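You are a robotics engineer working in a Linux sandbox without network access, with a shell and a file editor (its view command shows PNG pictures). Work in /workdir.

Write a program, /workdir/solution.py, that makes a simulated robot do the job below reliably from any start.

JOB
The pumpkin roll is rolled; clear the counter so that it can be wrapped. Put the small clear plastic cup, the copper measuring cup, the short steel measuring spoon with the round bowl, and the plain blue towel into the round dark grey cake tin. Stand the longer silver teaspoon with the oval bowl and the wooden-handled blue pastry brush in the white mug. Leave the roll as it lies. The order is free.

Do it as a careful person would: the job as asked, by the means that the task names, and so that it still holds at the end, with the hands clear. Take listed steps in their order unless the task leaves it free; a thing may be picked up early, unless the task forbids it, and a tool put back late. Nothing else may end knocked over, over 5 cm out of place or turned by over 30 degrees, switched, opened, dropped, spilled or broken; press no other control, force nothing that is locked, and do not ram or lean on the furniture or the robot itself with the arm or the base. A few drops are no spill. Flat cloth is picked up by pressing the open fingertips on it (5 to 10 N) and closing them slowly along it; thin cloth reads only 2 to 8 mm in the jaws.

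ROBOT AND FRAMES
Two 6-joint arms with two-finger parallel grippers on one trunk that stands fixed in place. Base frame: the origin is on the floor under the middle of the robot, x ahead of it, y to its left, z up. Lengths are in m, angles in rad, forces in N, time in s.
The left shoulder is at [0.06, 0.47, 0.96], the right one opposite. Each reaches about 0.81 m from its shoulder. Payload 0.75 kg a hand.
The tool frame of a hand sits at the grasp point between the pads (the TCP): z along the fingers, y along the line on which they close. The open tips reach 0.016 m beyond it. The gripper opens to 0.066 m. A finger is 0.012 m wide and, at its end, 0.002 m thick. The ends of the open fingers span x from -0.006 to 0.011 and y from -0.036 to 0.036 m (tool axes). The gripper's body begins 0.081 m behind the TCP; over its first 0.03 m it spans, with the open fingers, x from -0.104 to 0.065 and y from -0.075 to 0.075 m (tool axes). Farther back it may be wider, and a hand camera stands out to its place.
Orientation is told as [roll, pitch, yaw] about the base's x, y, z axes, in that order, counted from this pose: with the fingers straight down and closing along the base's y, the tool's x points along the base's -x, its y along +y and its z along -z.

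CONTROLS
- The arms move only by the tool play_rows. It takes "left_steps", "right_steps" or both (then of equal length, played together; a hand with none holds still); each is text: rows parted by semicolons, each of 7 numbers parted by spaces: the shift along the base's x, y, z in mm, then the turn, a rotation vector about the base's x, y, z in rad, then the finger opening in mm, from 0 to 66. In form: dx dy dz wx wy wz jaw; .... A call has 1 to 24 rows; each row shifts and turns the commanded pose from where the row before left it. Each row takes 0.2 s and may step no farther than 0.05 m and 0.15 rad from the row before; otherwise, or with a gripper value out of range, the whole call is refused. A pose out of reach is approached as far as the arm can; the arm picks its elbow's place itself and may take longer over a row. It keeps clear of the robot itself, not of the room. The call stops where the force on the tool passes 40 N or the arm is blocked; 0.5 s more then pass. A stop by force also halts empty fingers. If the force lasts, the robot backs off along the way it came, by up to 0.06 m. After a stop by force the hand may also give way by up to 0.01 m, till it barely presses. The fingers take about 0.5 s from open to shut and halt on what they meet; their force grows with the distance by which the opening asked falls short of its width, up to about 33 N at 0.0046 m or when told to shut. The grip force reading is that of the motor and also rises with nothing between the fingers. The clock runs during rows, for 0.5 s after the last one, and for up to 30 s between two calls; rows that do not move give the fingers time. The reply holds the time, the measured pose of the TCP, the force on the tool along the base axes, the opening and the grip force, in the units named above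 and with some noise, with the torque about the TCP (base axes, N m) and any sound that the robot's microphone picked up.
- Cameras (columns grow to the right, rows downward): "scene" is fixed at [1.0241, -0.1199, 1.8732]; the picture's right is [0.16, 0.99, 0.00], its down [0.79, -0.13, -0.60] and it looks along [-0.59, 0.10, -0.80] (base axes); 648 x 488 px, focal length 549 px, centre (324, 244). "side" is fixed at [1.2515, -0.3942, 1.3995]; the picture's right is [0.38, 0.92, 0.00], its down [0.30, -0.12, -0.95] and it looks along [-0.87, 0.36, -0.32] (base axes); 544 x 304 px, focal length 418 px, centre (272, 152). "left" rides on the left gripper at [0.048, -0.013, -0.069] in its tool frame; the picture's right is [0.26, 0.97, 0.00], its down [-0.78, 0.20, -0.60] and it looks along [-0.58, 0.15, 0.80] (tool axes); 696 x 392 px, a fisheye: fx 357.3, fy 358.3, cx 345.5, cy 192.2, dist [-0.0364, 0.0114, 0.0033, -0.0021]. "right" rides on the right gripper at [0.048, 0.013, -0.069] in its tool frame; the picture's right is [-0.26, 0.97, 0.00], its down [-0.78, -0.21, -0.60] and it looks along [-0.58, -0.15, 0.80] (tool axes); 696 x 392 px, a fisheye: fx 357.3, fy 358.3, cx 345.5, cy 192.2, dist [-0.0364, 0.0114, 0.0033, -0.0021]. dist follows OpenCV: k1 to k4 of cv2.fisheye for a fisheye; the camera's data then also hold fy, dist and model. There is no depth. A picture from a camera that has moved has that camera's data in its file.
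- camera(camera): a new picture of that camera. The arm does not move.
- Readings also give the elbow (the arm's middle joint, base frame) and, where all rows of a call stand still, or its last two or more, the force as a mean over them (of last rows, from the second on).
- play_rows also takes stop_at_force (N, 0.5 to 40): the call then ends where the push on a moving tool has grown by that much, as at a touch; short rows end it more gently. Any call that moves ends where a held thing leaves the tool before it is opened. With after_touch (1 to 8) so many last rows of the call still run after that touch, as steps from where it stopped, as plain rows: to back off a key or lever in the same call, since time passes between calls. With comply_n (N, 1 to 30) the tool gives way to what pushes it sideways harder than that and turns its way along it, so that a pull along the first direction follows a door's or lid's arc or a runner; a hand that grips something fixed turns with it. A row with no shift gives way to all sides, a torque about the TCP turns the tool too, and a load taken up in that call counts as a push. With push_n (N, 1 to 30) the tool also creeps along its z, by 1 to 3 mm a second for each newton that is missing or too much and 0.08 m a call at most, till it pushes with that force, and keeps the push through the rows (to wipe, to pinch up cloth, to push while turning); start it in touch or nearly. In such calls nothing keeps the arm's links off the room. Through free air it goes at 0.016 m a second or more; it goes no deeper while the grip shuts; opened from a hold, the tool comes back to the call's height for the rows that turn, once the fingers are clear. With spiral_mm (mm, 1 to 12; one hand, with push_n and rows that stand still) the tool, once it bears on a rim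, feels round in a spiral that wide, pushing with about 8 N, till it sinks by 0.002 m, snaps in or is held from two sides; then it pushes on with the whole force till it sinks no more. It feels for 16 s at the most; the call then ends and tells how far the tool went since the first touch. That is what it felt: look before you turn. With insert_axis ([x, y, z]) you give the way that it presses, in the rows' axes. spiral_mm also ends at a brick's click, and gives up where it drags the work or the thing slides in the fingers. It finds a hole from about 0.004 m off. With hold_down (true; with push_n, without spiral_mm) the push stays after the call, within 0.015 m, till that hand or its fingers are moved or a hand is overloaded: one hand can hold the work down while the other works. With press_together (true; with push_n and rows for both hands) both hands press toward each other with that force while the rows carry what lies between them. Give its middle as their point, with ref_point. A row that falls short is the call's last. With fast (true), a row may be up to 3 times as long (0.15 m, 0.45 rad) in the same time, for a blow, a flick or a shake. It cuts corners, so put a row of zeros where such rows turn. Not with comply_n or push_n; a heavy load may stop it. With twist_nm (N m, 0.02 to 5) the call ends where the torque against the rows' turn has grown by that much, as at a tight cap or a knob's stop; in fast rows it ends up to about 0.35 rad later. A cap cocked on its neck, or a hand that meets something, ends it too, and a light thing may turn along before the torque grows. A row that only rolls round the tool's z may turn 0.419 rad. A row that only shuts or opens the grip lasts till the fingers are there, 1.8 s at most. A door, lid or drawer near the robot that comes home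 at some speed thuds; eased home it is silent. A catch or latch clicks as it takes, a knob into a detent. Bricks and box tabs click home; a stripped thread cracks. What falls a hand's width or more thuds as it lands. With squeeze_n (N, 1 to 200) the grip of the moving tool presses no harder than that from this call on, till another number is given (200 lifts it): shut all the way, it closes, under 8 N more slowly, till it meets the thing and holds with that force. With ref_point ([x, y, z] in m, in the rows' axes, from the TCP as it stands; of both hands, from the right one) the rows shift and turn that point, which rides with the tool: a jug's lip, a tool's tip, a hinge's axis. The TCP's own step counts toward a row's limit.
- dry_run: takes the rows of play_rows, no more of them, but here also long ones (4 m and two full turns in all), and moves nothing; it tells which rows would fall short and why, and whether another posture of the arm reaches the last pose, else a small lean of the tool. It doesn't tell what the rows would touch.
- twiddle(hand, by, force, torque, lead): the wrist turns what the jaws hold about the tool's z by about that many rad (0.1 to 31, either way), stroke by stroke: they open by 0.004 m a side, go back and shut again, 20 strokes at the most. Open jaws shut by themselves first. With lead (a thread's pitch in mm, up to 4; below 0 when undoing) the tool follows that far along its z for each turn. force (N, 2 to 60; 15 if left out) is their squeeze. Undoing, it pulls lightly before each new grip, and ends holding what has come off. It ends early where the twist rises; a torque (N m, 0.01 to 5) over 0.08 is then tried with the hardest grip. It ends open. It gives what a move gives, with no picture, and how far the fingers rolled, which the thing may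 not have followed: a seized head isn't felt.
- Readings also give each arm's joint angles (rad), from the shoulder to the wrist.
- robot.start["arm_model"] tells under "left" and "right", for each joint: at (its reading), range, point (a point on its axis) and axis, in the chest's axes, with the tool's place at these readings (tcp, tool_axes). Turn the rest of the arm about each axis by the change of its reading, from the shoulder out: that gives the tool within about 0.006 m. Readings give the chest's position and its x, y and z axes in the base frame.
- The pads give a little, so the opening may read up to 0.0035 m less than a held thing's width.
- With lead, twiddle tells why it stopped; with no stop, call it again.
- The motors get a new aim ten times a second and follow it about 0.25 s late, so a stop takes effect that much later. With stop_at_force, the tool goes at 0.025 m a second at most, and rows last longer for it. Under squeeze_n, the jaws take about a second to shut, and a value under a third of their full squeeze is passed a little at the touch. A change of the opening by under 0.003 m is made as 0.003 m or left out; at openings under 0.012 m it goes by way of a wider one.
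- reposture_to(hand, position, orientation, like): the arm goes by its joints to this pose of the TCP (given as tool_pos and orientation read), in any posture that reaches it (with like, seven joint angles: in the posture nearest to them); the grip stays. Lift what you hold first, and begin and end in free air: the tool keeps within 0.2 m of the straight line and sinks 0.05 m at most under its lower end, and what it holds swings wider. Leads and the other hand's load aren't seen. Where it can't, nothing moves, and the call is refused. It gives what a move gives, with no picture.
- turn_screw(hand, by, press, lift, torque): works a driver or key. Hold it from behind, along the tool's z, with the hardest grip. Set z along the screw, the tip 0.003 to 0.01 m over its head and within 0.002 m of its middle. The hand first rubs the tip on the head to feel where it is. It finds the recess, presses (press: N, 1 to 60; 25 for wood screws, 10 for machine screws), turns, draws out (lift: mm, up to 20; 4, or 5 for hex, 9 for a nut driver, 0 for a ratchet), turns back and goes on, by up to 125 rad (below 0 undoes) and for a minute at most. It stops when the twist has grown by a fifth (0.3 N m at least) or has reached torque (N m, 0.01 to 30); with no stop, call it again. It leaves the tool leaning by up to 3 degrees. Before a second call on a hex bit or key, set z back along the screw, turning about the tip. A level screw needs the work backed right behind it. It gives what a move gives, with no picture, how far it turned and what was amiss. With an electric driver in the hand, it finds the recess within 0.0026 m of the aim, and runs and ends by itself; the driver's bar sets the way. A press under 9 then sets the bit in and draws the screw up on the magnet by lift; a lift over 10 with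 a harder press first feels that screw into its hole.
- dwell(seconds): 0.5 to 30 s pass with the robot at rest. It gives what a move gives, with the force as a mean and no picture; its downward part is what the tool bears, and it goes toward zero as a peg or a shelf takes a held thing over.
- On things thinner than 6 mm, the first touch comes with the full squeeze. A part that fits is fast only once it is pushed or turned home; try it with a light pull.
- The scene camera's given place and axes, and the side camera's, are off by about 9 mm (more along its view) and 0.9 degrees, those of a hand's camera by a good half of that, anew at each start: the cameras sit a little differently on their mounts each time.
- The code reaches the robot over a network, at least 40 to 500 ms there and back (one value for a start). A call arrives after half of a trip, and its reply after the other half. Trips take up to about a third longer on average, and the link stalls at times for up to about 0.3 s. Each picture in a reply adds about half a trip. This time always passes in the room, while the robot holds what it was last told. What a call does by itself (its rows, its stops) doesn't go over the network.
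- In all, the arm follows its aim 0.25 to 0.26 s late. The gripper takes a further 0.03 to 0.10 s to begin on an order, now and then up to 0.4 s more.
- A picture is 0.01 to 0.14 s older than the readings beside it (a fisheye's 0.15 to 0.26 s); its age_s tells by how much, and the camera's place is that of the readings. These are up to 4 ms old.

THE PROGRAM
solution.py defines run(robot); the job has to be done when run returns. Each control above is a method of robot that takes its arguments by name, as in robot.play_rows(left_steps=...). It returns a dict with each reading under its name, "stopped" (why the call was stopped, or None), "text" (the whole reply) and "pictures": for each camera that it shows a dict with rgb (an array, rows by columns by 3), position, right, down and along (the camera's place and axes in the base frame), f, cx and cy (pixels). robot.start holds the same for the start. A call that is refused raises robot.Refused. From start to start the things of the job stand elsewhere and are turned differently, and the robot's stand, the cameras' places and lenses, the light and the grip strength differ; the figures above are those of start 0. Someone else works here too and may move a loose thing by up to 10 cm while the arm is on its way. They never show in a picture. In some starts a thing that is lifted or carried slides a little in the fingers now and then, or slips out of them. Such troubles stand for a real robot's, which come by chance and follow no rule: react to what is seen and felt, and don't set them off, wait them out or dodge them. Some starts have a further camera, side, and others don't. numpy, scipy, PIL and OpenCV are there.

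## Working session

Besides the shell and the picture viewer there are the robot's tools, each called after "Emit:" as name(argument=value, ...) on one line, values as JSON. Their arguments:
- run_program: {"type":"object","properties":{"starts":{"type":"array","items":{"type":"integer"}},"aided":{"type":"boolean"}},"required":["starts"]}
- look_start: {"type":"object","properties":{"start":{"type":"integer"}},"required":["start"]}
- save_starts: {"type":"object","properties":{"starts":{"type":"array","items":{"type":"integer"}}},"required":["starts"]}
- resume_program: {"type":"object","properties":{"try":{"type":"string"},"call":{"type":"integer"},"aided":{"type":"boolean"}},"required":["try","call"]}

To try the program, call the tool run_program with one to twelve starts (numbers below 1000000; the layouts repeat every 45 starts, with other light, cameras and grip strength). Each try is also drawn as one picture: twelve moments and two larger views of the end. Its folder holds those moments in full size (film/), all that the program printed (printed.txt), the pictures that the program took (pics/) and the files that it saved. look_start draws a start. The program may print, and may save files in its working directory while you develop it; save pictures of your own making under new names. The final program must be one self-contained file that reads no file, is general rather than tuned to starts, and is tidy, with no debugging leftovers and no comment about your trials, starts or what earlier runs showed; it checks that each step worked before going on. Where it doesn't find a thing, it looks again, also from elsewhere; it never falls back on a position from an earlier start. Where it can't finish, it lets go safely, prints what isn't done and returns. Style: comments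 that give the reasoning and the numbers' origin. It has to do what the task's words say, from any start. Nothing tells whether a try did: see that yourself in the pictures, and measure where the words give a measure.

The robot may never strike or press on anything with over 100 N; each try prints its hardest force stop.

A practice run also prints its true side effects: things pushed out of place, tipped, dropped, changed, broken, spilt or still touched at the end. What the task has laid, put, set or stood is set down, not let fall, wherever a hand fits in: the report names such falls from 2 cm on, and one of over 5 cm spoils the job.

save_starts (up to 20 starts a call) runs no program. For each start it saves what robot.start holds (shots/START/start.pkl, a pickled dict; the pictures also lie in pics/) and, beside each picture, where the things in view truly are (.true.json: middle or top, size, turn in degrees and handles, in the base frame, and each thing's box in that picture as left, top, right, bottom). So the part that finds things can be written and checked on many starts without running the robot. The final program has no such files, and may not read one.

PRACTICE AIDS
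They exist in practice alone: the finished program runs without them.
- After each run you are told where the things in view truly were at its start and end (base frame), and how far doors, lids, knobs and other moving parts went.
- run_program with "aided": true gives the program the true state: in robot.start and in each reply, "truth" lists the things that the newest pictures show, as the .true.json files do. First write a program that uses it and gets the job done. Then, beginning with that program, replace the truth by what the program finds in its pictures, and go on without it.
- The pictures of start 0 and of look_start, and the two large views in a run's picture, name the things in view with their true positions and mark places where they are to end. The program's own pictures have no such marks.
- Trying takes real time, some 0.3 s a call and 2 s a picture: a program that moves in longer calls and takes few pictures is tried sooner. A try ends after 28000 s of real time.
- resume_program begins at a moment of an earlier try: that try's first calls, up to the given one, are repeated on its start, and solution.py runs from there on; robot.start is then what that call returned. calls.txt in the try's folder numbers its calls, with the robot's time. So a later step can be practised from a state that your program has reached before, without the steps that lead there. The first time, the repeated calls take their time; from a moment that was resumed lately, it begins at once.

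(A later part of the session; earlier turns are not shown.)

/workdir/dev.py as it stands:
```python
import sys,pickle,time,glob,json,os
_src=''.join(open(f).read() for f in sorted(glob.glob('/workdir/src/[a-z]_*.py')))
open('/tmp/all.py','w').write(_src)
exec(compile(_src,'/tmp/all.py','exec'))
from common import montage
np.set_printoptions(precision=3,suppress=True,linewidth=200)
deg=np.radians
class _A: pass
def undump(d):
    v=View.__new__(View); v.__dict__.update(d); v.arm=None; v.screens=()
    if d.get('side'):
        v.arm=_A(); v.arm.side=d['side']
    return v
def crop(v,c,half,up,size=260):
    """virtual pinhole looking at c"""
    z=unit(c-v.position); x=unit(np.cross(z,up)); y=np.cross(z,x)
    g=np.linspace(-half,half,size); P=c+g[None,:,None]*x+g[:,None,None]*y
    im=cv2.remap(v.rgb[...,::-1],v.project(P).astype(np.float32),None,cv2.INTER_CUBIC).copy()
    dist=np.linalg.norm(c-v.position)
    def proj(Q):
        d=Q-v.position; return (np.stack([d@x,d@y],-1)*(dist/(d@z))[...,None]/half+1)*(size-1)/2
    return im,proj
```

```bash
cd /workdir && cat src/i_plan.py src/e_arm.py
```

```text
# ---------------------------------------------------------------- planning


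AWKWARD, FORBIDDEN = 10, 50     # costs; an easy grip or drop costs 1 to 3
WITHDRAW = 0.06         # so far back the fingers are free of a handle that crosses them at a slant
REST_LEAN = 0.65        # a utensil that lies across the mug, from the foot of the wall to the rim


class Options:
    """Arrays that describe many ways to grip or set down a thing: the tool's pose (tcp, axes),
    the way from there `back` to where the hand hovers, the fingers' `opening` and a `cost`."""

    def __init__(self, **arrays):
        self.__dict__.update(arrays)

    def __len__(self):
        return len(self.cost)

    def __getitem__(self, index):
        return Options(**{name: array[index] for name, array in vars(self).items()})

    def alone(self):
        """One option, as an array of one."""
        return Options(**{name: np.array([value]) for name, value in vars(self).items()})

    def best(self, count, limit=FORBIDDEN):
        order = np.argsort(self.cost)[:count]
        return self[order[self.cost[order] < limit]]


def crowding(gap, least, scale):
    """The cost of a gap: forbidden under `least`, and fading over `scale` from there."""
    return 3 * np.exp(np.minimum((least - gap) / scale, 5)) + FORBIDDEN * (gap < least)


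def appraise(arm, options, room, load=None, count=40):
    """The most promising options, with the cost of coming near the arm's limits or anything else."""
    shares = np.array([0, 0.15, 0.35, 0.65, 1])[:, None, None]
    options = options[options.cost < FORBIDDEN]
    options.q = arm.solve(options.tcp + shares * options.back, options.axes).swapaxes(0, 1)
    options.cost = options.cost + crowding(slack(options.q).min(1), 0.01, 0.06)
    options = options.best(60 * count)

    def touching(options, stations, few):
        """The hand arrives within about 3 mm; the clouds' spacing hides 2 mm more of a load."""
        pose = arm.pose(options.q[:, stations])
        fingers = finger_points(options.opening)[:, None, ::7 if few else 1]
        cost = crowding(room.least(carried(fingers, *pose)), 0.003, 0.004)
        if load is not None:
            points = carried(load[:40 if few else None], *pose)
            cost += crowding(Room(room.firm).least(points), 0.004, 0.003)
            cost += 8 * np.exp(-Room(room.loose).least(points) / 0.004)
        return cost

    # A first sifting by a few points saves most of the work.
    options = options[np.argsort(options.cost + touching(options, [0], True))[:8 * count]]
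    options.cost += crowding(room.body_gap(arm, options.q[:, 0]), 0.004, 0.008)
    options = options[np.argsort(options.cost + touching(options, [0, 2, 3], True))[:count]]
    options.cost += touching(options, range(5), False)
    options.cost += crowding(room.body_gap(arm, options.q[:, 2:]).min(1), 0.004, 0.002)
    return options.best(count, np.inf)


def grips(thing):
    """Random ways to grip a lying thing."""
    count = 4000 if thing.kind.grips[:, 3].any() else 500
    x, z, width, is_round = thing.kind.grips[RANDOM.integers(len(thing.kind.grips), size=count)].T
    point = thing.world(np.stack([x, 0 * x, z], -1))
    # The fingers close across a handle. Round a round body they may turn freely about its axis,
    # and on a cup that lies on its side they may close askew, up to across its corners.
    turn, skew = RANDOM.uniform(-1, 1, (2, count)) * is_round
    on_side = abs(thing.axes[2, 2]) < 0.7
    azimuth = (thing.yaw + np.pi * RANDOM.integers(2, size=count)
               + (0.8 * skew if on_side else np.pi / 2 * turn))
    pitch, roll = RANDOM.uniform(-1.08, 1.08, count), 0.55 * turn * on_side
    axes = about(2, azimuth) @ about(0, roll) @ about(1, pitch) @ DOWN
    width += 0.01 * np.abs(skew) * on_side
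    opening = np.minimum(width + 0.02, OPEN)
    # The thing lies 13 mm behind the fingertips if the counter allows. Beside a round body these
    # stay 3 mm above it, but beside a flat handle they are aimed into it, so that they surely touch.
    tcp = point - axes @ (0.0025, 0, 0.003)
    tips = carried(finger_points(opening, [.016]), tcp, axes)
    lowest = tips[..., 2].min(1)
    raised = np.maximum(thing.level + np.where(is_round, 0.003, -0.001) - lowest, 0)
    if is_round.any() and thing.axes[2, 2] < -0.7:
        # A cup that is upside down narrows upward and squirts out of the pads, unless they bear
        # on its very rim: the tips' lowest corners go down on the counter, just past its middle.
        weight = np.exp((lowest[:, None] - tips[..., 2]) / 0.001)[..., None]
        tcp += (point - (tips * weight).sum(1) / weight.sum(1) + 0.003 * axes[..., 2]) * (1, 1, 0)
        raised = thing.level - 0.002 - lowest
    tcp[:, 2] += raised
    slanted = RANDOM.integers(2, size=(count, 1))
    back = 0.06 * unit(unit(UP - axes[:, 2:, 1] * axes[..., 1]) - slanted * axes[..., 2])
    cost = (0.8 * pitch ** 2 + 3 * roll ** 2 + on_side * (1.5 * skew ** 2 + (raised / 0.003) ** 2)
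            + 0.2 * slanted[:, 0] + 0.5 * (1 - is_round)
            + 3 * np.linalg.norm(point - thing.cloud.mean(0), axis=1))
    return Options(tcp=tcp, axes=axes, back=back, opening=opening, cost=cost, point=point, width=width)


def good_grips(arm, thing, room):
    """The ways in which this arm can take the thing, the cheapest first."""
    options = appraise(arm, grips(thing), room, count=300)
    # The open fingers must not come down on the thing itself.
    fingers = carried(finger_points(options.opening)[:, None], *arm.pose(options.q[:, :3]))
    options.cost += crowding(Room([thing]).least(fingers), 0.003, 0.002)
    return options.best(len(options))


def suited(options, thing, home):
    """The fingers stay above the mug's rim, so 0.1 m of a utensil have to lie below them."""
    along = (options.point - thing.position) @ thing.axes[:, 0]
    return options[(np.abs(along[:, None] - thing.kind.span).max(1) > 0.1) | (home.kind is TIN)]


def into_tin(choices, arm, held, grip, tin):
    """Ways to set a held thing down on the floor of the tin, one for each row of choices."""
    count = len(choices)
    # The rim is in the way of a slanted hand, so the hand rights itself partly and the thing tips.
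    righted = np.arccos(np.clip(-grip.axes[2, 2], -1, 1)) * np.abs(choices[:, :1])
    axes = (about(2, np.pi * choices[:, 1])
            @ rot(righted * unit(np.cross(UP, grip.axes[:, 2]) + (1e-9, 0, 0))) @ grip.axes)
    cloud = np.vstack([held.cloud[:80], finger_points(grip.opening, [.016])]) @ inverse(axes)
    offset = 0.07 * choices[:, 2:5] * (1, 1, 0)
    tcp = tin.middle + offset
    tcp[:, 2] = TIN_FLOOR + 0.002 - cloud[..., 2].min(1)
    # Things go to the wall, and rather to the far one, which suits a slanted hand. That leaves
    # room for the next ones.
    cost = (1.5 * righted[:, 0] ** 2 + 3 - 30 * np.linalg.norm(offset, axis=1)
            - 10 * offset @ unit(tin.middle - SHOULDER[arm.side]))
    cost[np.linalg.norm((offset[:, None] + cloud)[..., :2], axis=-1).max(1) > TIN_INSIDE - 0.005] = np.inf
    return Options(tcp=tcp, axes=axes, back=np.tile(UP * (TIN_RIM - TIN_FLOOR + 0.025), (count, 1)),
                   opening=np.full(count, min(grip.width + 0.012, OPEN)), cost=cost)


def lower_end(held):
    """The end of a held utensil that lies farther from the fingers goes down."""
    return 1 if -held.position @ held.axes[:, 0] > np.mean(held.kind.span) else -1


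def into_mug(choices, arm, held, grip, mug):
    """Ways to stand a held utensil on the floor of the mug, one for each row of choices."""
    count, end = len(choices), lower_end(held)
    offsets = 0.028 * choices[:, :4].reshape(-1, 2, 2)
    foot, top = (np.c_[mug.middle[:2] + offsets[:, i], np.full(count, z)]
                 for i, z in enumerate((MUG_FLOOR + 0.007, MUG_RIM)))
    position, turned = standing(held.kind, end, foot, top, np.pi * choices[:, 4])
    axes = turned @ held.axes.T
    cloud = carried(held.kind.cloud[:60], position - mug.middle * (1, 1, 0), turned)
    wall = MUG_INSIDE - (np.linalg.norm(cloud[..., :2], axis=-1) * (cloud[..., 2] < MUG_RIM)).max(1)
    # Let go, it sinks against the rim; the less it has to sink the better.
    lever = np.abs(held.kind.cloud[:, 0].mean() - held.kind.span[end < 0])
    sinking = lever * (unit(top - foot)[:, 2] - np.cos(REST_LEAN))
    cost = (sinking / 0.01) ** 2 + 2 * np.maximum(axes[:, 2, 2] + 0.4, 0)
    cost[(wall < 0.004) | (axes[:, 2, 2] > 0.05)] = np.inf
    tcp = position - axes @ held.position
    # The foot comes in halfway between the two and goes on toward the wall as it sinks.
    back = 1.3 * (top - foot) * (0.5, 0.5, 1)
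    withdrawn = np.array([tcp, tcp + back]) - WITHDRAW * axes[..., 2]
    cost += crowding(slack(arm.solve(withdrawn, axes)).min(0), 0, 0.02)
    return Options(tcp=tcp, axes=axes, back=back, opening=np.full(count, grip.width + 0.016), cost=cost)


def drops(arm, held, grip, home, room, spreads=(0.15, 0.05), like=None):
    """The cheapest way in which this arm can put a held thing into its home, or None. Random ones
    are tried, or those near `like`, and then others ever nearer to the best of them."""
    choices = RANDOM.uniform(-1, 1, (3000 if home.kind is TIN else 12000, 5))
    if like is not None:
        choices = np.vstack([like.choices, like.choices + RANDOM.normal(0, 0.1, (600, 5)), choices])
    for spread in *spreads, 0:
        options = (into_tin if home.kind is TIN else into_mug)(choices, arm, held, grip, home)
        options.choices = choices
        options = appraise(arm, options, room, held.cloud)
        if not len(options):
            return None
        best = options.choices[:5]
        choices = np.vstack([best, RANDOM.choice(best, 600) + RANDOM.normal(0, spread, (600, 5))])
    return options[0] if options.cost[0] < FORBIDDEN else None


def direct_plan(arms, thing, home, room, tries=8):
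    """The cheapest way to take the thing straight to its home: (cost, arm, grip, drop)."""
    best = np.inf, None, None, None
    for arm in arms:
        if np.linalg.norm(home.middle - SHOULDER[arm.side]) > 0.83:     # beyond the fingertips
            continue
        options = suited(good_grips(arm, thing, room), thing, home)
        for _ in range(tries):
            if not len(options) or options.cost[0] + 2 > best[0]:
                break
            grip = options[0]
            drop = drops(arm, thing.seen_from(grip.tcp, grip.axes), grip, home, room, [0.12])
            if drop is not None and grip.cost + drop.cost < best[0]:
                best = grip.cost + drop.cost, arm, grip, drop
            # The next one to be tried has to differ in place or direction.
            options = options[(np.linalg.norm(options.point - grip.point, axis=1) > 0.025)
                              | (np.linalg.norm(options.axes - grip.axes, axis=(1, 2)) > 0.4)]
    return best


def pinches(towel, level, count=3000):
    """Ways to pinch up the towel: at its middle, closing along its long side. It then hangs
    as a fold that is only as wide as its short side, and so fits into the tin."""
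    middle = towel.mean(0)
    x, y, _ = np.linalg.svd(towel - middle, full_matrices=False)[2][0]
    dx, dy, turn, pitch = RANDOM.normal(0, 1, (4, count)) * RANDOM.uniform(0, 2, count)
    azimuth = np.arctan2(-x, y) + np.pi * RANDOM.integers(2, size=count) + 0.3 * turn
    tcp = np.c_[middle[0] + 0.012 * dx, middle[1] + 0.012 * dy, np.full(count, level + 0.026)]
    return Options(tcp=tcp, axes=tool_axes(azimuth, 0.15 * pitch), back=np.tile(0.1 * UP, (count, 1)),
                   opening=np.full(count, OPEN), cost=dx ** 2 + dy ** 2 + turn ** 2 + pitch ** 2)


def towel_drops(tin, count=4000):
    """Ways to lower the hanging towel into the middle of the tin, as far as the fingers can go."""
    offset = RANDOM.uniform(-1, 1, (count, 3)) * (0.015, 0.015, 0.025) + 0.025 * UP
    tilt, azimuth, roll = RANDOM.uniform((0, -1.5, -np.pi), (0.8, 1.5, np.pi), (count, 3)).T
    # At the hover its hem is 15 mm above the rim.
    tcp = tin.middle * (1, 1, 0) + (TOP + 0.05) * UP + offset
    back = (TIN_RIM + 0.125 - tcp[:, 2:]) * UP
    cost = ((offset / (0.01, 0.01, 0.02)) ** 2).sum(1) + 3 * tilt ** 2
    return Options(tcp=tcp, axes=tool_axes(azimuth, tilt, roll), back=back,
                   opening=np.full(count, 0.035), cost=cost)


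def onto_counter(options, thing, target):
    """These grips, moved along with the thing to the target."""
    turn = target.axes @ thing.axes.T
    moved = options[:]
    moved.tcp = target.position + (options.tcp - thing.position) @ turn.T + 0.002 * UP
    moved.axes, moved.back = turn @ options.axes, options.back @ turn.T
    moved.index = np.arange(len(options))
    return moved


def free_places(thing, bare, room, count=30000):
    """Random poses in which the thing would lie on bare counter and 15 mm clear of everything,
    with a cost for lying near the counter's edge or near other things."""
    inside = distance_transform_edt(np.pad(bare, 1))[1:-1, 1:-1] * COUNTER.cell
    cells = np.argwhere(inside > 0.015)
    spot = COUNTER.at(RANDOM.choice(cells, count) + RANDOM.uniform(-0.5, 0.5, (count, 2)))
    yaw, model = RANDOM.uniform(-np.pi, np.pi, count), Thing.lying(thing.kind, np.zeros(3), 0, thing.rest)
    position = spot * (1, 1, 0) + about(2, yaw) @ model.position
    axes = about(2, yaw) @ model.axes
    cloud = carried(thing.kind.cloud[:20], position, axes)
    margin = map_coordinates(inside, np.moveaxis(COUNTER.index(cloud), -1, 0), order=1).min(1)
    places = Options(spot=spot, yaw=yaw, position=position, axes=axes, cost=crowding(margin, 0.008, 0.012))
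    places = places[margin > 0.008]
    places.cost += crowding(room.least(cloud[margin > 0.008]), 0.015, 0.006)
    return places.best(count)


def strain(arm, options, thing, places):
    """For each of the places, the cost of the easiest of these grips there, by reach alone."""
    turn = (places.axes @ thing.axes.T)[:, None]
    tcp = places.position[:, None] + apply(turn, options.tcp - thing.position)
    cost = options.cost + crowding(slack(arm.solve(tcp, turn @ options.axes)), 0.03, 0.06)
    return cost.min(1, initial=FORBIDDEN)


def relay_plan(arms, thing, home, room, bare, tries=6):
    """A way to lay the thing down where the arm nearest to its home can go on with it:
    (cost of both moves, arm, grip, place)."""
    taker = min(arms, key=lambda arm: np.linalg.norm(home.middle - SHOULDER[arm.side]))
    givers = {arm: good_grips(arm, thing, room).best(150) for arm in arms}
    places = free_places(thing, bare, room)
    places = places[RANDOM.permutation(len(places))[:4000]]
    places.total = places.cost + np.min([strain(arm, options[::4], thing, places)
                                         for arm, options in givers.items()], 0)
    places = places[places.total < FORBIDDEN]
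    places.total += strain(taker, suited(grips(thing), thing, home)[:80], thing, places)
    places = places[np.argsort(places.total)]
    places = places[places.total < FORBIDDEN]
    best = np.inf, None, None, None
    while len(places) and tries > 0:
        place = places[0]
        target = Thing.lying(thing.kind, place.spot, place.yaw, thing.rest)
        ways = [(way.cost[0], arm, options[way.index[0]]) for arm, options in givers.items()
                for way in [appraise(arm, onto_counter(options, thing, target), room, count=8).best(1)]
                if len(way)]
        cost, arm, grip = min(ways, key=lambda way: way[0], default=best[:1] + (None, None))
        cost += place.cost + direct_plan([taker], target, home, room, 3)[0] if ways else np.inf
        if cost < best[0]:
            best = cost, arm, grip, target
        tries -= 1 if np.isfinite(cost) else 0.15
        # The next one to be tried has to differ in place or direction.
        places = places[apart(places.spot, place.spot) / 0.04 + np.abs(wrap(places.yaw - place.yaw)) / 0.5 > 1]
    return best

# ---------------------------------------------------------------- moving an arm

class Arm(Kinematics):
    """Moves the tool to true poses, making up for the lag of the soft joints."""

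    # Measured between command and reading: each joint trails by its friction band.
    BAND = np.array([.003, .016, .007, .003, .004, .004])

    def __init__(self, robot, side):
        super().__init__(side)
        self.robot = robot
        self.palm = np.vstack(palm_parts(side))
        self.jaw = OPEN                 # the opening that is asked for
        self.held = None                # the thing in the fingers, in tool axes
        self.parked = False
        self.aim = None                 # the commanded pose, while it is known
        self.sense = np.zeros(6, int)   # the way each joint last turned
        self.trim = np.zeros((3, 6))    # by sense: what the lag model has lately missed
        self.read(robot.start)
        self.goal = self.q              # where the last move was meant to end
        self.lens = View(robot.start['pictures'][side], self)

    def read(self, reply):
        self.reply = reply
        self.q = self.joints(reply)
        self.opening = reply[self.side + '_opening']

    def lag(self, q, sense):
        """By how much the command has to lead; the arm's weight sags shoulder and elbow."""
        elbow, wrist, tcp, _ = forward(q)
        levers = np.array([elbow, wrist, tcp])[:, :2] @ heading(q[0])[:2]
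        sag = 0, levers @ (.026, .03, .014), .006, 0, 0, 0
        return self.BAND * sense + self.trim[sense, range(6)] - sag

    def sync(self):
        """Rows are steps from the commanded pose, which a stop leaves unknown: set it anew."""
        self.sense[:] = 0
        tcp, axes = self.nominal(self.q + self.lag(self.q, self.sense))
        try:
            self.read(self.robot.reposture_to(
                hand=self.side, position=tcp.tolist(), like=list(self.reply[self.side + '_joint angles']),
                orientation=Rotation.from_matrix(axes @ DOWN).as_euler('xyz').tolist()))
        except self.robot.Refused:      # the measured pose is the next best guess
            tcp, axes = self.nominal(self.q)
        self.aim, self.goal = (tcp, axes), self.q

    def play(self, rows, **options):
        """Play rows of (shift, turn, opening)."""
        text = ['%.3f %.3f %.3f %.5f %.5f %.5f %.1f' % (*shift * 1000, *turn, jaw * 1000)
                for shift, turn, jaw in rows]
        for part in np.array_split(text, -(-len(text) // 24)):
            self.read(self.robot.play_rows(**{self.side + '_steps': ';'.join(part)}, **options))
            if self.reply['stopped']:
                self.aim = None
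                raise Trouble('the %s arm stopped: %s' % (self.side, self.reply['stopped']))

    def follow(self, path, step=0.035, learn=True):
        """Go through joint waypoints at about `step` a row, easing in and out. Without `learn`
        the move may end in touch."""
        if self.aim is None:
            self.sync()
        path = densify(np.vstack([self.q, path]))
        tcp, axes = self.nominal(path)
        turns = np.c_[np.linalg.norm(rotvec(axes[1:] @ inverse(axes[:-1])), axis=1), np.diff(path, axis=0)]
        # 0.13 rad of the tool or of a joint count as 35 mm.
        effort = np.maximum(np.linalg.norm(np.diff(tcp, axis=0), axis=1), 0.27 * np.abs(turns).max(1))
        effort = np.r_[0, np.cumsum(effort + 1e-9)]
        speeds = np.r_[0.5, np.ones(int(effort[-1] / step)), 0.6, 0.2]
        rows, turned, run = [], path[0].copy(), np.zeros(6)
        for mark in np.cumsum(speeds) / speeds.sum() * effort[-1]:
            q = np.array([np.interp(mark, effort, joint) for joint in path.T])
            moving = np.abs(q - turned) > 0.0016        # one count of the encoders
            sense = np.where(moving, np.sign(q - turned), self.sense).astype(int)
            run = np.where(sense == self.sense, run, 0) + moving * np.abs(q - turned)
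            turned[moving], self.sense = q[moving], sense
            aim = self.nominal(q + self.lag(q, sense))
            shift, turn = aim[0] - self.aim[0], rotvec(aim[1] @ self.aim[1].T)
            parts = int(max(np.linalg.norm(shift) / 0.049, np.linalg.norm(turn) / 0.148)) + 1
            rows += [(shift / parts, turn / parts, self.jaw)] * parts
            self.aim = aim
        self.goal, self.parked = path[-1], False
        self.play(rows)
        if learn:
            # Joints that were well under way show their true lag.
            missed = np.clip(self.goal - self.q, -0.01, 0.01) * (run > 0.012)
            self.trim[self.sense, range(6)] += 0.6 * missed
            self.trim = np.clip(self.trim, -0.015, 0.015)

    def slide(self, tcp, axes=None, step=0.012, learn=True):
        """Go in a straight line; gives how far the tool ended from this place."""
        here, turned = self.pose(self.q)
        turn = np.zeros(3) if axes is None else rotvec(axes @ turned.T)
        count = int(max(np.linalg.norm(tcp - here) / 0.01, np.linalg.norm(turn) / 0.05)) + 1
        shares = np.arange(1, count + 1)[:, None] / count
        path = self.solve(here + shares * (tcp - here), rot(shares * turn) @ turned)
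        self.follow(np.clip(path, LOW - 0.05, HIGH + 0.05), step, learn)
        return self.pose(self.q)[0] - tcp

    def set_jaw(self, opening, **options):
        self.jaw = opening
        self.play([(np.zeros(3), np.zeros(3), opening)], **options)

    def holds(self):
        """Empty fingers shut to 0; the towel reads 2 mm or more."""
        return bool(self.held) and self.opening > 0.001 and 'left the tool' not in str(self.reply['stopped'])

    def picture(self, screens=()):
        self.read(self.robot.dwell(seconds=0.8))        # the exposure takes a moment to adapt
        return View(self.robot.camera(camera=self.side)['pictures'][self.side], self, screens)

    def tip(self):
        """Points on the fingers and on what they hold, in tool axes."""
        return np.vstack([finger_points(self.opening)] + ([self.held.cloud[:60]] if self.held else []))

    def hulls(self):
        """Convex clusters of points that enclose the arm as it stands."""
        elbow, wrist, tcp, axes = self.chain(self.q)
        cube = box(*[(-.045, .045)] * 3, 0.09)
        hand = palm_parts(self.side) + np.split(finger_points(self.opening, (.016, -.043, -.072)), 2)
        return ([np.vstack([a + cube, b + cube]) for a, b in
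                 ((SHOULDER[self.side], elbow), (elbow, wrist), (wrist, tcp - 0.14 * axes[:, 2]))]
                + [tcp + part @ axes.T for part in hand])

    def field(self, *postures):
        """Around the arm as it stands, and in these postures too."""
        elbow, wrist, tcp, axes = self.chain(np.array([self.q, *postures]))
        joints = [SHOULDER[self.side] + 0 * tcp, elbow, wrist, tcp - 0.14 * axes[..., 2]]
        links = np.linspace(joints[:-1], joints[1:], 16).reshape(-1, 1, 3) + box(*[(-.03, .03)] * 3, 0.03)
        hand = carried(np.vstack([self.palm, self.tip()]), tcp, axes)
        return Field(np.vstack([*links, *hand]), 0.01, 0.015)


def densify(path, step=0.04):
    """Joint waypoints no more than `step` apart."""
    pieces = [np.linspace(a, b, int(np.abs(b - a).max() / step) + 2)[1:]
              for a, b in zip(path, path[1:])]
    return np.vstack([path[:1], *pieces])
```

```bash
cd /workdir && cat t_tin.py vw.py lg.sh exp/dbg.py
```

```text
from vw import *
N={'clear cup':'small clear cup','copper cup':'copper measuring cup','measuring spoon':'steel measuring spoon'}
for r in sys.argv[1:]:
    for d in loadrun(r):
        if d['tag']!='look': continue
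        T={k:thing(t) for k,t in d['things'].items()}; tin=T['cake tin']; vs=views(d)
        if apart(vs[0].position,tin.middle)>.2 or 'towel' in d['stowed']: continue
        for k in N:
            if k in d['stowed'] or N[k] not in d['truth']: continue
            c=np.array(d['truth'][N[k]]['centre']); inside=apart(c,tin.middle)<.095
            if not inside and not os.environ.get('ALL'): continue
            f=search(KINDS[k],[against_tin(v,tin) for v in vs],[t for n,t in T.items() if n not in(k,'cake tin')],TIN_FLOOR,tin.middle,TIN_INSIDE,4)
            print(r,d['n'],k,'in' if inside else 'OUT',['%.2f/%.1f d%d'%(t.score,t.seen,1000*apart(t.cloud.mean(0),c)) for t in f if apart(t.cloud, tin.middle).max() < TIN_INSIDE + 0.015])
from dev import *
KINDS={k.name:k for k in (TIN,MUG,BRUSH,COPPER_CUP,TEASPOON,MEASURING_SPOON,CLEAR_CUP)}
def thing(d):
    t=Thing(KINDS[d['kind']],d['position'],d['axes']); t.__dict__.update({k:v for k,v in d.items() if k!='kind'}); return t
def rundir(r): return glob.glob('/workdir/runs/%s*'%r)[0]
def loadrun(r):
    D=pickle.load(open(rundir(r)+'/data.pkl','rb'))
    for d in D: d['dir']=rundir(r)
    return D
def views(d):
    out=[]
    for v in d['views']:
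        v=dict(v)
        if 'rgb' not in v:
            v['rgb']=cv2.imread(sorted((f for f in glob.glob(d['dir']+'/pics/*.png') if '/000_' not in f),key=lambda f:int(f.split('/')[-1].split('_')[0]))[v['n']-1])[...,::-1].copy()
            v['clear']=np.unpackbits(v['clear']).reshape(v['rgb'].shape[:2])
        out.append(undump(v))
    return out
def held(d):
    for a in d['arms'].values():
        if a['held']: return thing(a['held']).carried(*a['pose'])
def outline(im,proj,hulls,col=(0,255,0)):
    m=np.zeros(im.shape[:2],np.uint8)
    for h in hulls: fill_hull(m,proj(h))
    cv2.drawContours(im,cv2.findContours(m,cv2.RETR_LIST,cv2.CHAIN_APPROX_NONE)[0],-1,col,1)
def tile(v,c,half,things=(),size=300,label=''):
    im,proj=crop(v,c,half,-v.axes[:,1],size)
    for t,col in zip(things,[(0,255,0),(0,0,255),(255,0,0),(255,255,0)]*3):
        if t is not None: outline(im,proj,t.hulls,col)
    cv2.putText(im,label,(3,12),0,.4,(0,255,255),1); return im
def sheet(ims,cols=4,f='/tmp/m.png'):
    h=max(i.shape[0] for i in ims); w=max(i.shape[1] for i in ims)
    S=np.zeros((-(-len(ims)//cols)*h,cols*w,3),np.uint8)
    for k,i in enumerate(ims): S[k//cols*h:k//cols*h+i.shape[0],k%cols*w:k%cols*w+i.shape[1]]=i
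    cv2.imwrite(f,S)
if __name__=='__main__':
    # vw.py RUN name half n1 n2 ...
    D=loadrun(sys.argv[1]); name=sys.argv[2]; half=float(sys.argv[3]); ims=[]
    for d in D:
        if str(d['n']) in sys.argv[4:]:
            h=held(d); ts=[thing(t) for k,t in d['things'].items() if k.startswith(name)]
            t=ts[0] if ts else h
            for v in views(d): ims.append(tile(v,t.cloud.mean(0),half,[] if os.environ.get('NO') else [t],label='%s %d %s'%(d['tag'],d['n'],v.side)))
    sheet(ims)
#!/bin/sh
# lg.sh RUN [pattern to drop]
grep -v "${2:-search 15\|locate \| check }" /workdir/runs/$1*/out.txt | sed "s/{'yaw': /y/; s/, 'tilt': / t/; s/}//; s/  */ /g; s/stopped in row/row/; s/; the commanded pose is now the measured one//" | cut -c1-${3:-200}


# ================= development logging (not part of the final program)
import pickle, time, sys, traceback, builtins
np.set_printoptions(precision=1, suppress=True, linewidth=220)
_out = open('out.txt', 'w'); _S = dict(t=0, n=0, truth={}, pics=0, job=None); _D = []
_NAMES = {'clear cup': 'small clear cup', 'copper cup': 'copper measuring cup', 'measuring spoon': 'steel measuring spoon'}
def L(*a): builtins.print('[%3d %4.0fs]' % (_S['n'], _S['t']), *a, file=_out, flush=True)
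def print(*a):
    L('PRINT', *a); builtins.print(*a); e = sys.exc_info()[1]
    if e and not isinstance(e, Trouble): L('CRASH', traceback.format_exc())
class _Abort(BaseException): pass
class _Robot:
    def __init__(s, r): s.r = r; s.start = r.start; s.Refused = r.Refused; s.note(r.start)
    def note(s, r):
        _S['t'] = r.get('time', _S['t'])
        for t in r.get('truth', []): _S['truth'][t['name']] = dict(t, n=_S['n'])
        if r.get('stopped'): L('STOPPED', r['stopped'], r['text'][:300].replace('\n', ' '))
        for k in r:
            if 'sound' in k or 'hear' in k: L('SOUND', r[k])
    def __getattr__(s, k):
        def f(**a):
            if _S['pics'] > 170: raise _Abort()
            r = getattr(s.r, k)(**a); _S['n'] += 1; _S['pics'] += k == 'camera'; s.note(r); return r
        return f
def _d(v): return dict(focal=v.focal, centre=v.centre, dist=v.dist, position=v.position, axes=v.axes, side=v.arm and v.arm.side, clear=np.packbits(v.clear), n=v.n, before=getattr(v, 'before', None))
def _t(t): return None if t is None else dict({k: x for k, x in vars(t).items() if k != 'kind'}, kind=t.kind.name)
def _dump(tag, views, **k):
    j = _S['job']; _D.append(dict(tag=tag, n=_S['n'], views=[_d(v) for v in views], things={k.name: _t(t) for k, t in j.things.items()}, stowed=[k.name for k in j.stowed], truth=dict(_S['truth']),
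        arms={a.side: dict(pose=a.pose(a.q), opening=a.opening, held=_t(a.held), hulls=a.hulls()) for a in j.arms}, **k))
def _s(t):
    if t is None: return 'None'
    o = '%s %s' % (t.kind.name, t.middle * 1000)
    if hasattr(t, 'yaw'): o += ' yaw %d rest %d' % (np.degrees(t.yaw), t.rest)
    if hasattr(t, 'score'): o += ' sc %.2f seen %.2f' % (t.score, t.seen)
    return o
def _truth(kind):
    t = _S['truth'].get(_NAMES.get(kind.name, kind.name))
    return '' if not t else 'TRUE@%d %s %s' % (t['n'], np.array(t['centre']) * 1000, {k: x for k, x in t.items() if k in ('yaw', 'top_z', 'tilt', 'tilt_deg')})
def _wrap(owner, name, after=None, before=None):
    f = getattr(owner, name) if owner else globals()[name]
    def g(*a, **k):
        if before: before(*a, **k)
        t0 = time.process_time(); r = f(*a, **k); _S['dt'] = time.process_time() - t0
        if after: after(r, *a, **k)
        return r
    if owner: setattr(owner, name, g)
    else: globals()[name] = g
def _g(g): return 'tilt %d cost %.1f open %d' % (np.degrees(np.arccos(-g.axes[2, 2])), g.cost, g.opening * 1000)
_wrap(View, '__init__', lambda r, v, *a: setattr(v, 'n', _S['pics']))
_wrap(None, 'calibrate', lambda r, arms, v: L('calibrate', r, len(v), '%.0fs' % _S['dt']))
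_wrap(None, 'search', lambda r, kind, v, *a, **k: L('  search', len(v), '|'.join(_s(t) for t in r[:1]), ['%.2f' % t.score for t in r[1:3]], _truth(kind), '%.0fs' % _S['dt']))
_wrap(Kitchen, 'survey', lambda r, s: _dump('survey', s.surveyed, slab=s.slab, errors=[a.errors for a in s.arms]))
_wrap(Kitchen, 'look', lambda r, *a, **k: _dump('look', r))
_wrap(Kitchen, 'locate', None, lambda s, kind: L('locate', kind.name))
_wrap(Job, 'stow', None, lambda s, kind: (_S.update(depth=0), L('=== stow', kind.name)))
def _chk(s, views):
    L('  check', len(views), ' '.join('%s:%s' % (k.name[:5], 'x' if t is None else '%.2f/%.2f/%.0f' % (t.score, t.seen, 1000 * np.linalg.norm(t.middle - s.things[k].middle))) for k in s.things if k not in s.stowed and k not in s.lost for t in [refit(s.things[k], views, s.others(k))]))
    if len(views) < 3: _dump('check', views)
_wrap(Kitchen, 'check', None, _chk)
_wrap(None, 'relay_plan', lambda r, *a: L('relay %.1f' % r[0], r[1] and (r[1].side, _g(r[2]), _s(r[3])), '%.0fs' % _S['dt']), lambda *a: _S.update(depth=1))
_wrap(None, 'direct_plan', lambda r, arms, th, *a: _S.get('depth') or L('direct %.1f' % r[0], r[1] and (r[1].side, _g(r[2]), 'x %.3f' % ((r[2].point - th.position) @ th.axes[:, 0]), 'drop', _g(r[3])), '%.0fs' % _S['dt']))
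_wrap(Job, 'plan_drop', lambda r, s, arm, *a: L('  drop', _g(r), r.tcp * 1000, 'lean %d end %d' % (np.degrees(np.arccos(abs((r.axes @ arm.held.axes)[2, 0]))), lower_end(arm.held))))
_wrap(Job, 'reach', lambda r, s, arm, way: (L('  reach miss', r * 1000, 'turn', np.degrees(rotvec(arm.pose(arm.q)[1] @ way.axes.T)), 'F', np.array(arm.reply[arm.side + '_force'])), _S.get('snap') and not arm.held and _dump('reach', [s.picture(arm)])))
_wrap(Arm, 'set_jaw', lambda r, arm, o, **k: o == 0 and L('  shut opening %.1f grip %.1f' % (arm.opening * 1000, arm.reply[arm.side + '_grasp_force'])))
_wrap(Job, 'take', lambda r, s, arm, *a: (L('  lifted opening %.1f' % (arm.opening * 1000)), _S.get('snap') and _dump('lifted', [s.picture(arm, False)])))
_wrap(Job, 'open_hand', None, lambda s, arm, *o: L('  let go at opening %.1f' % (arm.opening * 1000)))
_wrap(Job, 'audit', None, lambda s: L('=== audit'))
_wrap(None, 'towel_lies', lambda r, *a: L('  towel lies', r))
def _rh(r, held, tcp, axes, views):
    h = r.seen_from(tcp, axes); L('  in hand', _s(r), 'shift', (h.position - held.position) * 1000, 'turn', np.degrees(rotvec(h.axes @ held.axes.T)), _truth(r.kind), '%.0fs' % _S['dt']); _dump('held', views, fit=_t(r))
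_wrap(None, 'fit_held', _rh)
_wrap(None, 'fit_standing', lambda r, kind, end, mug, views: (L('  standing', _s(r), 'az %d foot %d' % (np.degrees(r.azimuth), r.foot * 1000), r.cloud.mean(0) * 1000, _truth(kind), '%.0fs' % _S['dt']), _dump('standing', views, fit=_t(r))))
_wrap(None, 'changes', lambda r, a, b, mug: setattr(r, 'before', a.n))
_wrap(None, 'towel_shares', lambda r, *a: L('  towel cm2', np.array(r) * 1e4, _S['truth'].get('plain tea towel', {}).get('centre')))
_wrap(Job, 'easiest', lambda r, s, arms, o, what: L('  ', what, r[0].side, _g(r[1]), r[1].tcp * 1000))
_wrap(Job, 'stow_towel', None, lambda s: L('=== towel'))
_wrap(Kitchen, '__init__', lambda r, s, *a: _S.update(job=s))
_run = run
def run(robot):
    try: _run(_Robot(robot))
    except _Abort: print('too many pictures')
    L('done cpu %.0f' % time.process_time())
    pickle.dump(_D, open('data.pkl', 'wb'))
```

```bash
cd /workdir && cat src/b_kin.py src/d_hand.py src/h_route.py
```

```text
# ---------------------------------------------------------------- kinematics

# Links and joint ranges, as robot.start["arm_model"] tells them.
UPPER_ARM, FOREARM, HAND = 0.3059, 0.300, 0.1997
CRANK = 0.1963                  # the elbow lies this far off the upper arm's zero direction
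SHOULDER = {'left': np.array([0.06, 0.47, 0.96]), 'right': np.array([0.06, -0.47, 0.96])}
MIRROR = {'left': np.array([-1.0, 1, 1, -1, 1, -1]), 'right': np.ones(6)}
# Inside the true ranges by 0.1 rad; the elbow and the wrist also stay 0.3 rad from straight,
# where the arm's own solver could switch to another posture.
LOW = np.array([-2.0, -1.7, CRANK + 0.3, -2.2, 0.3, -2.95])
HIGH = np.array([2.0, 1.12, 3.0, 2.2, 2.1, 2.95])


def forward(q):
    """Elbow, wrist and TCP from the shoulder, and the tool's axes, for arrays of joint angles."""
    waist = about(2, q[..., 0])
    forearm = waist @ about(1, q[..., 1] + q[..., 2])
    axes = forearm @ about(2, q[..., 3]) @ about(1, q[..., 4]) @ about(2, q[..., 5])
    elbow = UPPER_ARM * (waist @ about(1, q[..., 1] + CRANK))[..., 2]
    wrist = elbow + FOREARM * forearm[..., 2]
    return elbow, wrist, wrist + HAND * axes[..., 2], axes


def backward(tcp, axes):
    """Elbow-up joint angles for TCPs given from the shoulder; out of reach the elbow is straight."""
    x, y, z = np.moveaxis(tcp - HAND * axes[..., 2], -1, 0)
    cosine = (x * x + y * y + z * z - UPPER_ARM ** 2 - FOREARM ** 2) / (2 * UPPER_ARM * FOREARM)
    bend = np.arccos(np.clip(cosine, -1, 1))
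    waist = np.arctan2(y, x)
    lean = (np.arctan2(np.hypot(x, y), z)
            - np.arctan2(FOREARM * np.sin(bend), UPPER_ARM + FOREARM * np.cos(bend)))
    m = inverse(about(2, waist) @ about(1, lean + bend)) @ axes
    return np.stack([waist, lean - CRANK, bend + CRANK, np.arctan2(m[..., 1, 2], m[..., 0, 2]),
                     np.arccos(np.clip(m[..., 2, 2], -1, 1)),
                     np.arctan2(m[..., 2, 1], -m[..., 2, 0])], -1)


def slack(q):
    """How far the tightest joint is from its limit; negative where the pose is out of reach."""
    return np.minimum(q - LOW, HIGH - q).min(-1)


class Kinematics:
    """Where an arm truly is. `errors` holds what the calibration finds: six joint offsets,
    shift and turn of the arm's base, shift and turn of the camera on the hand."""

    # Expected sizes: the task names 2 to 6 degrees at the hand (mostly the light wrist joints)
    # and about 5 mm and half a degree for the camera's mount.
    SPREAD = np.array([.012, .008, .008, .035, .035, .035] + [.002] * 3 + [.007] * 3
                      + [.004] * 3 + [.006] * 3)

    def __init__(self, side):
        self.side = side
        self.errors = np.zeros(18)

    def joints(self, reply):
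        return np.array(reply[self.side + '_joint angles'])[[0, 1, 3, 4, 5, 6]] * MIRROR[self.side]

    def nominal(self, q):
        """The tool's pose as the robot itself reckons it."""
        _, _, tcp, axes = forward(q)
        return SHOULDER[self.side] + tcp, axes

    def chain(self, q, errors=None):
        """True elbow, wrist, TCP and tool axes at these joint readings."""
        e = self.errors if errors is None else errors
        base, turn = SHOULDER[self.side] + e[6:9], rot(e[9:12])
        *points, axes = forward(q + e[:6])
        return *(base + point @ turn.T for point in points), turn @ axes

    def pose(self, q):
        return self.chain(q)[2:]

    def solve(self, tcp, axes):
        """Joint readings at which the tool truly has this pose."""
        e = self.errors
        turn = rot(e[9:12])
        return backward((tcp - SHOULDER[self.side] - e[6:9]) @ turn, turn.T @ axes) - e[:6]


# ---------------------------------------------------------------- the hand's shape

OPEN = 0.066


def box(x, y, z, spacing):
    """Points on the faces of a box."""
    axes = [np.linspace(a, b, int(np.ceil((b - a) / spacing)) + 1) for a, b in (x, y, z)]
    points = np.stack(combinations(*axes), -1)
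    return points[((points == points.min(0)) | (points == points.max(0))).any(1)]


# Sections through a finger, measured in pictures of the hand: z, the two edges in x, and the
# inner and outer face in y from the pad.
FINGER = np.array([[.016, -.003, .008, 0, .002], [-.02, -.018, .018, .002, .017],
                   [-.043, -.027, .027, .004, .025], [-.072, -.021, .021, .007, .029]])


def finger_points(opening, heights=(.016, .01, .003, -.005, -.013, -.022, -.032, -.043, -.057)):
    """Points along the edges of both fingers, in tool axes, for one opening or an array of them."""
    z = np.array(heights)
    x0, x1, y0, y1 = (np.interp(-z, -FINGER[:, 0], column) for column in FINGER.T[1:])
    one = np.array([(x, y, z) for x in (x0, (x0 + x1) / 2, x1) for y in (y0, y1)])
    one = one.transpose(2, 0, 1).reshape(-1, 3) + np.multiply.outer(opening, [(0, 0.5, 0)])
    return np.concatenate([one, one * (1, -1, 1)], -2)


def palm_parts(side):
    """The finger rail, the camera, the housing opposite it and the motor, in tool axes."""
    y = -.014 if side == 'left' else .014
    camera = [(x, y + dy, z) for x, z in ((.04, -.08), (.055, -.072), (.063, -.081), (.052, -.092))
              for dy in (-.008, .008)]
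    return [box((-.022, .022), (-.076, .076), (-.107, -.072), .018), np.array(camera),
            box((-.107, -.055), (-.024, .024), (-.14, -.1), .027),
            box((-.03, .03), (-.03, .03), (-.2, -.14), .03)]

# ---------------------------------------------------------------- keeping clear

class Room:
    """What the hand has to keep clear of: the counter, `firm` shapes, and `loose` ones that a
    thing in the hand may nudge aside."""

    FAR = 0.035

    def __init__(self, firm=(), loose=(), floor=TOP):
        self.firm, self.loose, self.floor = list(firm), list(loose), floor

    def distance(self, points, radius=0.0):
        """Of balls from the nearest shape, up to FAR; the counter is not counted."""
        distance = np.full(points.shape[:-1], self.FAR)
        for shape in self.firm + self.loose:
            distance = np.minimum(distance, shape.distance(points) - radius)
        return distance

    def least(self, points):
        """The least distance for each entry of the first axis."""
        return self.distance(points).min(tuple(range(1, points.ndim - 1)))

    def gap(self, points, radius=0.0):
        """The least distance of each set of balls from the things and the counter."""
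        return np.minimum(self.distance(points, radius), points[..., 2] - radius - self.floor).min(-1)

    def body_gap(self, arm, q):
        """The same for the forearm (35 mm thick about its axis) and the hand but its fingers."""
        elbow, wrist, tcp, axes = arm.chain(q)
        forearm = np.linspace(elbow, wrist, 8, axis=-2)
        return np.minimum(self.gap(forearm, 0.035), self.gap(carried(arm.palm, tcp, axes)))

    def whole_gap(self, arm, q):
        return np.minimum(self.body_gap(arm, q), self.gap(carried(arm.tip(), *arm.pose(q))))


def carried(points, tcp, axes):
    """Points given in tool axes, for each of the tool's poses."""
    return tcp[..., None, :] + points @ inverse(axes)


def route(arm, goal, room, urgent=False):
    """Joint waypoints to `goal` that keep 30 mm clear, or as much as the two ends allow. If they
    can, they also pass higher than the mug, for it may be moved while the arm is on its way.
    An `urgent` move takes the best way even if it is tight."""
    def faults(vias):
        """By how much this way comes too near, and a cost for keeping less than is wished."""
        path = densify(np.vstack([arm.q, vias, goal]), 0.03)
        tcp, axes = arm.pose(path)
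        gone = np.r_[0, np.cumsum(np.linalg.norm(np.diff(tcp, axis=0), axis=1))]

        def lack(values, slope, enough):
            needed = np.minimum(values[0] + slope * gone, values[-1] + slope * (gone[-1] - gone))
            return np.maximum(np.minimum(needed - 0.004, enough) - values, 0).max()

        gap, height = room.whole_gap(arm, path), carried(arm.tip(), tcp, axes)[..., 2].min(1)
        return lack(gap, 0.06, 0.014), lack(gap, 0.2, 0.03) + 0.2 * lack(height, 0.5, MUG_RIM + 0.01)

    low, high = np.minimum(LOW, arm.q), np.maximum(HIGH, arm.q)
    best, least = None, (np.inf, np.inf)
    # First up and over: a turn of the shoulder lifts the hand about 0.6 m a rad.
    for lifts in sorted(zip(*combinations(*[(0, .07, .14, .22, .32, .45)] * 2)), key=sum):
        first, last = np.array([arm.q, goal]) - np.outer(lifts, np.eye(6)[1])
        vias = np.clip([first, (first + last) / 2, last], low, high)
        too_near, cost = faults(vias)
        if (found := (too_near, cost + 0.005 * sum(lifts))) < least:
            best, least = vias, found
        if cost == 0:
            break
    # Then, if need be, random detours.
    for count in range(400):
        if least[0] == 0:
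            break
        change = RANDOM.normal(0, (0.05, 0.12, 0.25)[count % 3], (3, 6)) * (RANDOM.random((3, 1)) < 0.6)
        vias = np.clip(best + change, low, high)
        if (found := faults(vias)) < least:
            best, least = vias, found
    if least[0] > 0.001 and not urgent:
        raise NoWay('no free way for the %s arm' % arm.side)
    return np.vstack([best, goal])


def visibility(view, clear, points):
    pixels = np.round(view.project(points)).astype(int)
    return clear[np.clip(pixels[..., 1], 0, len(clear) - 1),
                 np.clip(pixels[..., 0], 0, clear.shape[1] - 1)]


def best_view(arm, spots, earlier, room, distance, roll=None):
    """Joint angles from which the hand's camera adds the most to the `earlier` views of `spots`.
    `roll` asks for a wrist angle."""
    random, count = np.random.default_rng(len(earlier)), 5000
    lens = arm.lens
    lens.opening = arm.opening
    lens.place()
    lens_tcp, lens_axes = arm.pose(lens.q)
    # The picture is free of the fingers from its top edge down to about row 120.
    eye, ray = lens.mount[0], lens.mount[1] @ lens.rays(np.array([lens.centre[0], 95]))
    target = spots[random.integers(len(spots), size=count)]
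    outward = np.arctan2(*(target - SHOULDER[arm.side]).T[1::-1])
    axes = tool_axes(outward + random.uniform(-1.6, 1.6, count), random.uniform(-.3, 1.1, count),
                     random.uniform(-np.pi, np.pi, count))
    tcp = target - apply(axes, eye + ray * distance * random.uniform(1, 1.5, (count, 1)))
    q = arm.solve(tcp, axes)
    usable = (slack(q) > 0.05) & ((axes @ ray)[:, 2] < -0.55)
    if roll is not None:
        usable &= np.abs(q[:, 5] - roll) < 0.6
    tcp, axes, q = (a[usable][:400] for a in (tcp, axes, q))
    sight = spots - (tcp + axes @ eye)[:, None]
    length, sight = np.linalg.norm(sight, axis=-1), unit(sight)
    worth = (visibility(lens, lens.unblocked(), lens_tcp + (spots - tcp[:, None]) @ axes @ lens_axes.T)
             * np.maximum(-sight[..., 2], 0) * np.minimum(1, distance / length))
    for view in earlier:
        # A second look is worth little from the same side and more from another.
        before = unit(spots - view.position)
        near = np.linalg.norm(spots - view.position, axis=-1) < 1.7 * distance
        apart = 1 - np.exp(-((sight - before) ** 2).sum(-1) / 0.2)
        worth *= np.where(near & (visibility(view, view.unblocked(), spots) > 0),
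                          0.25 + 0.45 * apart, 1)
    worth /= 1 + 0.05 * np.abs(q - arm.q).max(1, keepdims=True)
    order = np.argsort(-worth.mean(1))
    order = order[room.whole_gap(arm, q[order]) > 0.03][:3000 // len(spots)]
    # Nothing may stand in the line of sight.
    lines = spots[:, None] + sight[order][:, :, None] * np.arange(0.025, distance, 0.01)[:, None]
    worth = (worth[order] * ramp(room.distance(lines).min(-1), 0.003, 0.012)).mean(1)
    if not worth.any():
        raise NoWay('no place to look from')
    return q[order[worth.argmax()]]
```

```bash
cd /workdir && ALL=1 python t_tin.py 013_start0 014_start0 014_start3 015_start0 016_start1 016_start2 2>&1 | cut -c1-170
```

```text
013_start0 57 clear cup OUT ['0.24/1.7 d131']
013_start0 57 copper cup OUT []
013_start0 57 measuring spoon OUT []
013_start0 96 clear cup OUT ['0.23/2.1 d126']
013_start0 96 copper cup OUT []
013_start0 96 measuring spoon OUT ['0.23/1.9 d171']
013_start0 128 copper cup OUT []
013_start0 128 measuring spoon OUT ['0.06/1.1 d119', '0.03/1.3 d126']
013_start0 168 measuring spoon OUT ['0.15/0.5 d90', '0.10/0.5 d171', '0.06/0.7 d138', '0.03/0.6 d199']
013_start0 175 measuring spoon OUT ['0.21/1.3 d114']
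013_start0 198 measuring spoon OUT ['0.21/1.9 d121']
013_start0 207 measuring spoon OUT ['0.19/1.3 d116']
013_start0 478 measuring spoon OUT ['0.12/0.5 d92']
013_start0 1291 measuring spoon OUT ['0.11/0.9 d145', '0.04/0.8 d239']
014_start0 55 clear cup OUT ['0.25/1.6 d135']
014_start0 55 copper cup OUT []
014_start0 55 measuring spoon OUT ['0.24/1.7 d139']
014_start0 79 clear cup in ['0.46/1.2 d10', '0.16/1.0 d21']
014_start0 79 copper cup OUT []
014_start0 79 measuring spoon OUT ['0.29/0.5 d134', '0.26/1.0 d83', '0.17/0.4 d112', '0.14/0.6 d145']
014_start0 86 copper cup OUT []
014_start0 86 measuring spoon OUT ['0.16/0.7 d112', '0.10/0.5 d87']
014_start0 152 copper cup OUT []
014_start0 152 measuring spoon OUT ['0.17/0.9 d113']
014_start0 189 copper cup OUT []
014_start0 189 measuring spoon OUT ['0.18/1.0 d122', '0.11/0.8 d205']
014_start0 213 copper cup OUT []
014_start0 213 measuring spoon in ['0.26/0.5 d71', '0.17/0.3 d54', '0.12/0.8 d26', '0.10/0.4 d81']
014_start3 67 clear cup OUT ['0.20/0.9 d131', '0.14/0.4 d262']
014_start3 67 copper cup OUT []
014_start3 67 measuring spoon OUT ['0.19/1.1 d157', '0.07/0.4 d142']
014_start3 91 clear cup in ['0.39/1.3 d7']
014_start3 91 copper cup OUT []
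014_start3 91 measuring spoon OUT ['0.13/1.0 d176', '0.12/0.9 d135']
014_start3 98 copper cup OUT []
014_start3 98 measuring spoon OUT ['0.10/0.2 d145', '0.09/0.7 d124', '0.08/0.7 d226']
014_start3 122 copper cup in ['0.30/1.3 d10']
014_start3 122 measuring spoon OUT ['0.15/0.4 d139', '0.11/0.5 d130', '0.10/0.5 d234']
014_start3 129 measuring spoon OUT ['0.14/1.5 d110', '0.06/0.5 d237', '0.03/1.2 d145']
014_start3 157 measuring spoon OUT ['0.16/1.2 d119', '0.06/0.5 d237', '0.04/1.1 d151']
014_start3 190 measuring spoon in ['0.29/1.3 d19', '0.29/1.3 d20', '0.12/0.4 d76', '0.06/0.5 d116']
015_start0 55 clear cup OUT ['0.25/1.7 d136']
015_start0 55 copper cup OUT []
015_start0 55 measuring spoon OUT ['0.25/1.7 d139']
015_start0 75 clear cup in ['0.50/1.3 d7', '0.12/0.8 d22', '0.06/1.2 d80']
015_start0 75 copper cup OUT []
015_start0 75 measuring spoon OUT ['0.24/0.4 d143', '0.18/0.3 d130', '0.14/0.9 d198', '0.02/0.8 d186']
015_start0 82 copper cup OUT []
015_start0 82 measuring spoon OUT ['0.24/0.3 d213', '0.17/0.6 d108', '0.09/0.5 d86']
015_start0 246 copper cup OUT []
015_start0 246 measuring spoon OUT ['0.14/0.6 d131']
015_start0 333 copper cup OUT []
015_start0 333 measuring spoon OUT ['0.11/0.1 d205', '0.03/0.1 d127']
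016_start1 57 clear cup OUT ['0.09/2.0 d131', '0.06/1.6 d168', '0.01/1.0 d242']
016_start1 57 copper cup OUT []
016_start1 57 measuring spoon OUT ['0.12/1.9 d165', '0.11/1.9 d151', '0.08/1.2 d203', '0.04/1.5 d135']
016_start1 89 clear cup in ['0.34/1.2 d10', '0.09/1.1 d113']
016_start1 89 copper cup OUT []
016_start1 89 measuring spoon OUT ['0.18/0.6 d157', '0.09/0.9 d125', '0.07/1.1 d189']
016_start1 104 clear cup in ['0.49/1.8 d9', '0.04/1.2 d102']
016_start1 104 copper cup OUT []
016_start1 104 measuring spoon OUT ['0.23/0.8 d155', '0.09/1.2 d169', '0.04/1.0 d220']
016_start1 131 copper cup in ['0.34/1.2 d8']
016_start1 131 measuring spoon OUT ['0.09/1.2 d174', '0.07/0.2 d121', '0.03/0.7 d206']
016_start1 138 measuring spoon OUT ['0.04/1.5 d151']
016_start1 159 measuring spoon in ['0.17/0.9 d35', '0.13/1.2 d7', '0.11/0.6 d71']
016_start2 57 clear cup OUT ['0.22/2.0 d132', '0.08/0.4 d263']
016_start2 57 copper cup OUT []
016_start2 57 measuring spoon OUT []
016_start2 77 clear cup in ['0.52/1.2 d7', '0.11/1.2 d58']
016_start2 77 copper cup OUT []
016_start2 77 measuring spoon OUT ['0.26/0.5 d154', '0.10/1.2 d166', '0.07/1.1 d201']
016_start2 105 copper cup in ['0.26/1.3 d8']
016_start2 105 measuring spoon OUT ['0.16/0.6 d167', '0.14/0.6 d164']
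016_start2 112 measuring spoon OUT ['0.20/0.4 d201']
016_start2 133 measuring spoon in ['0.37/1.1 d8', '0.18/1.0 d27', '0.10/0.4 d97', '0.08/0.5 d92']
```

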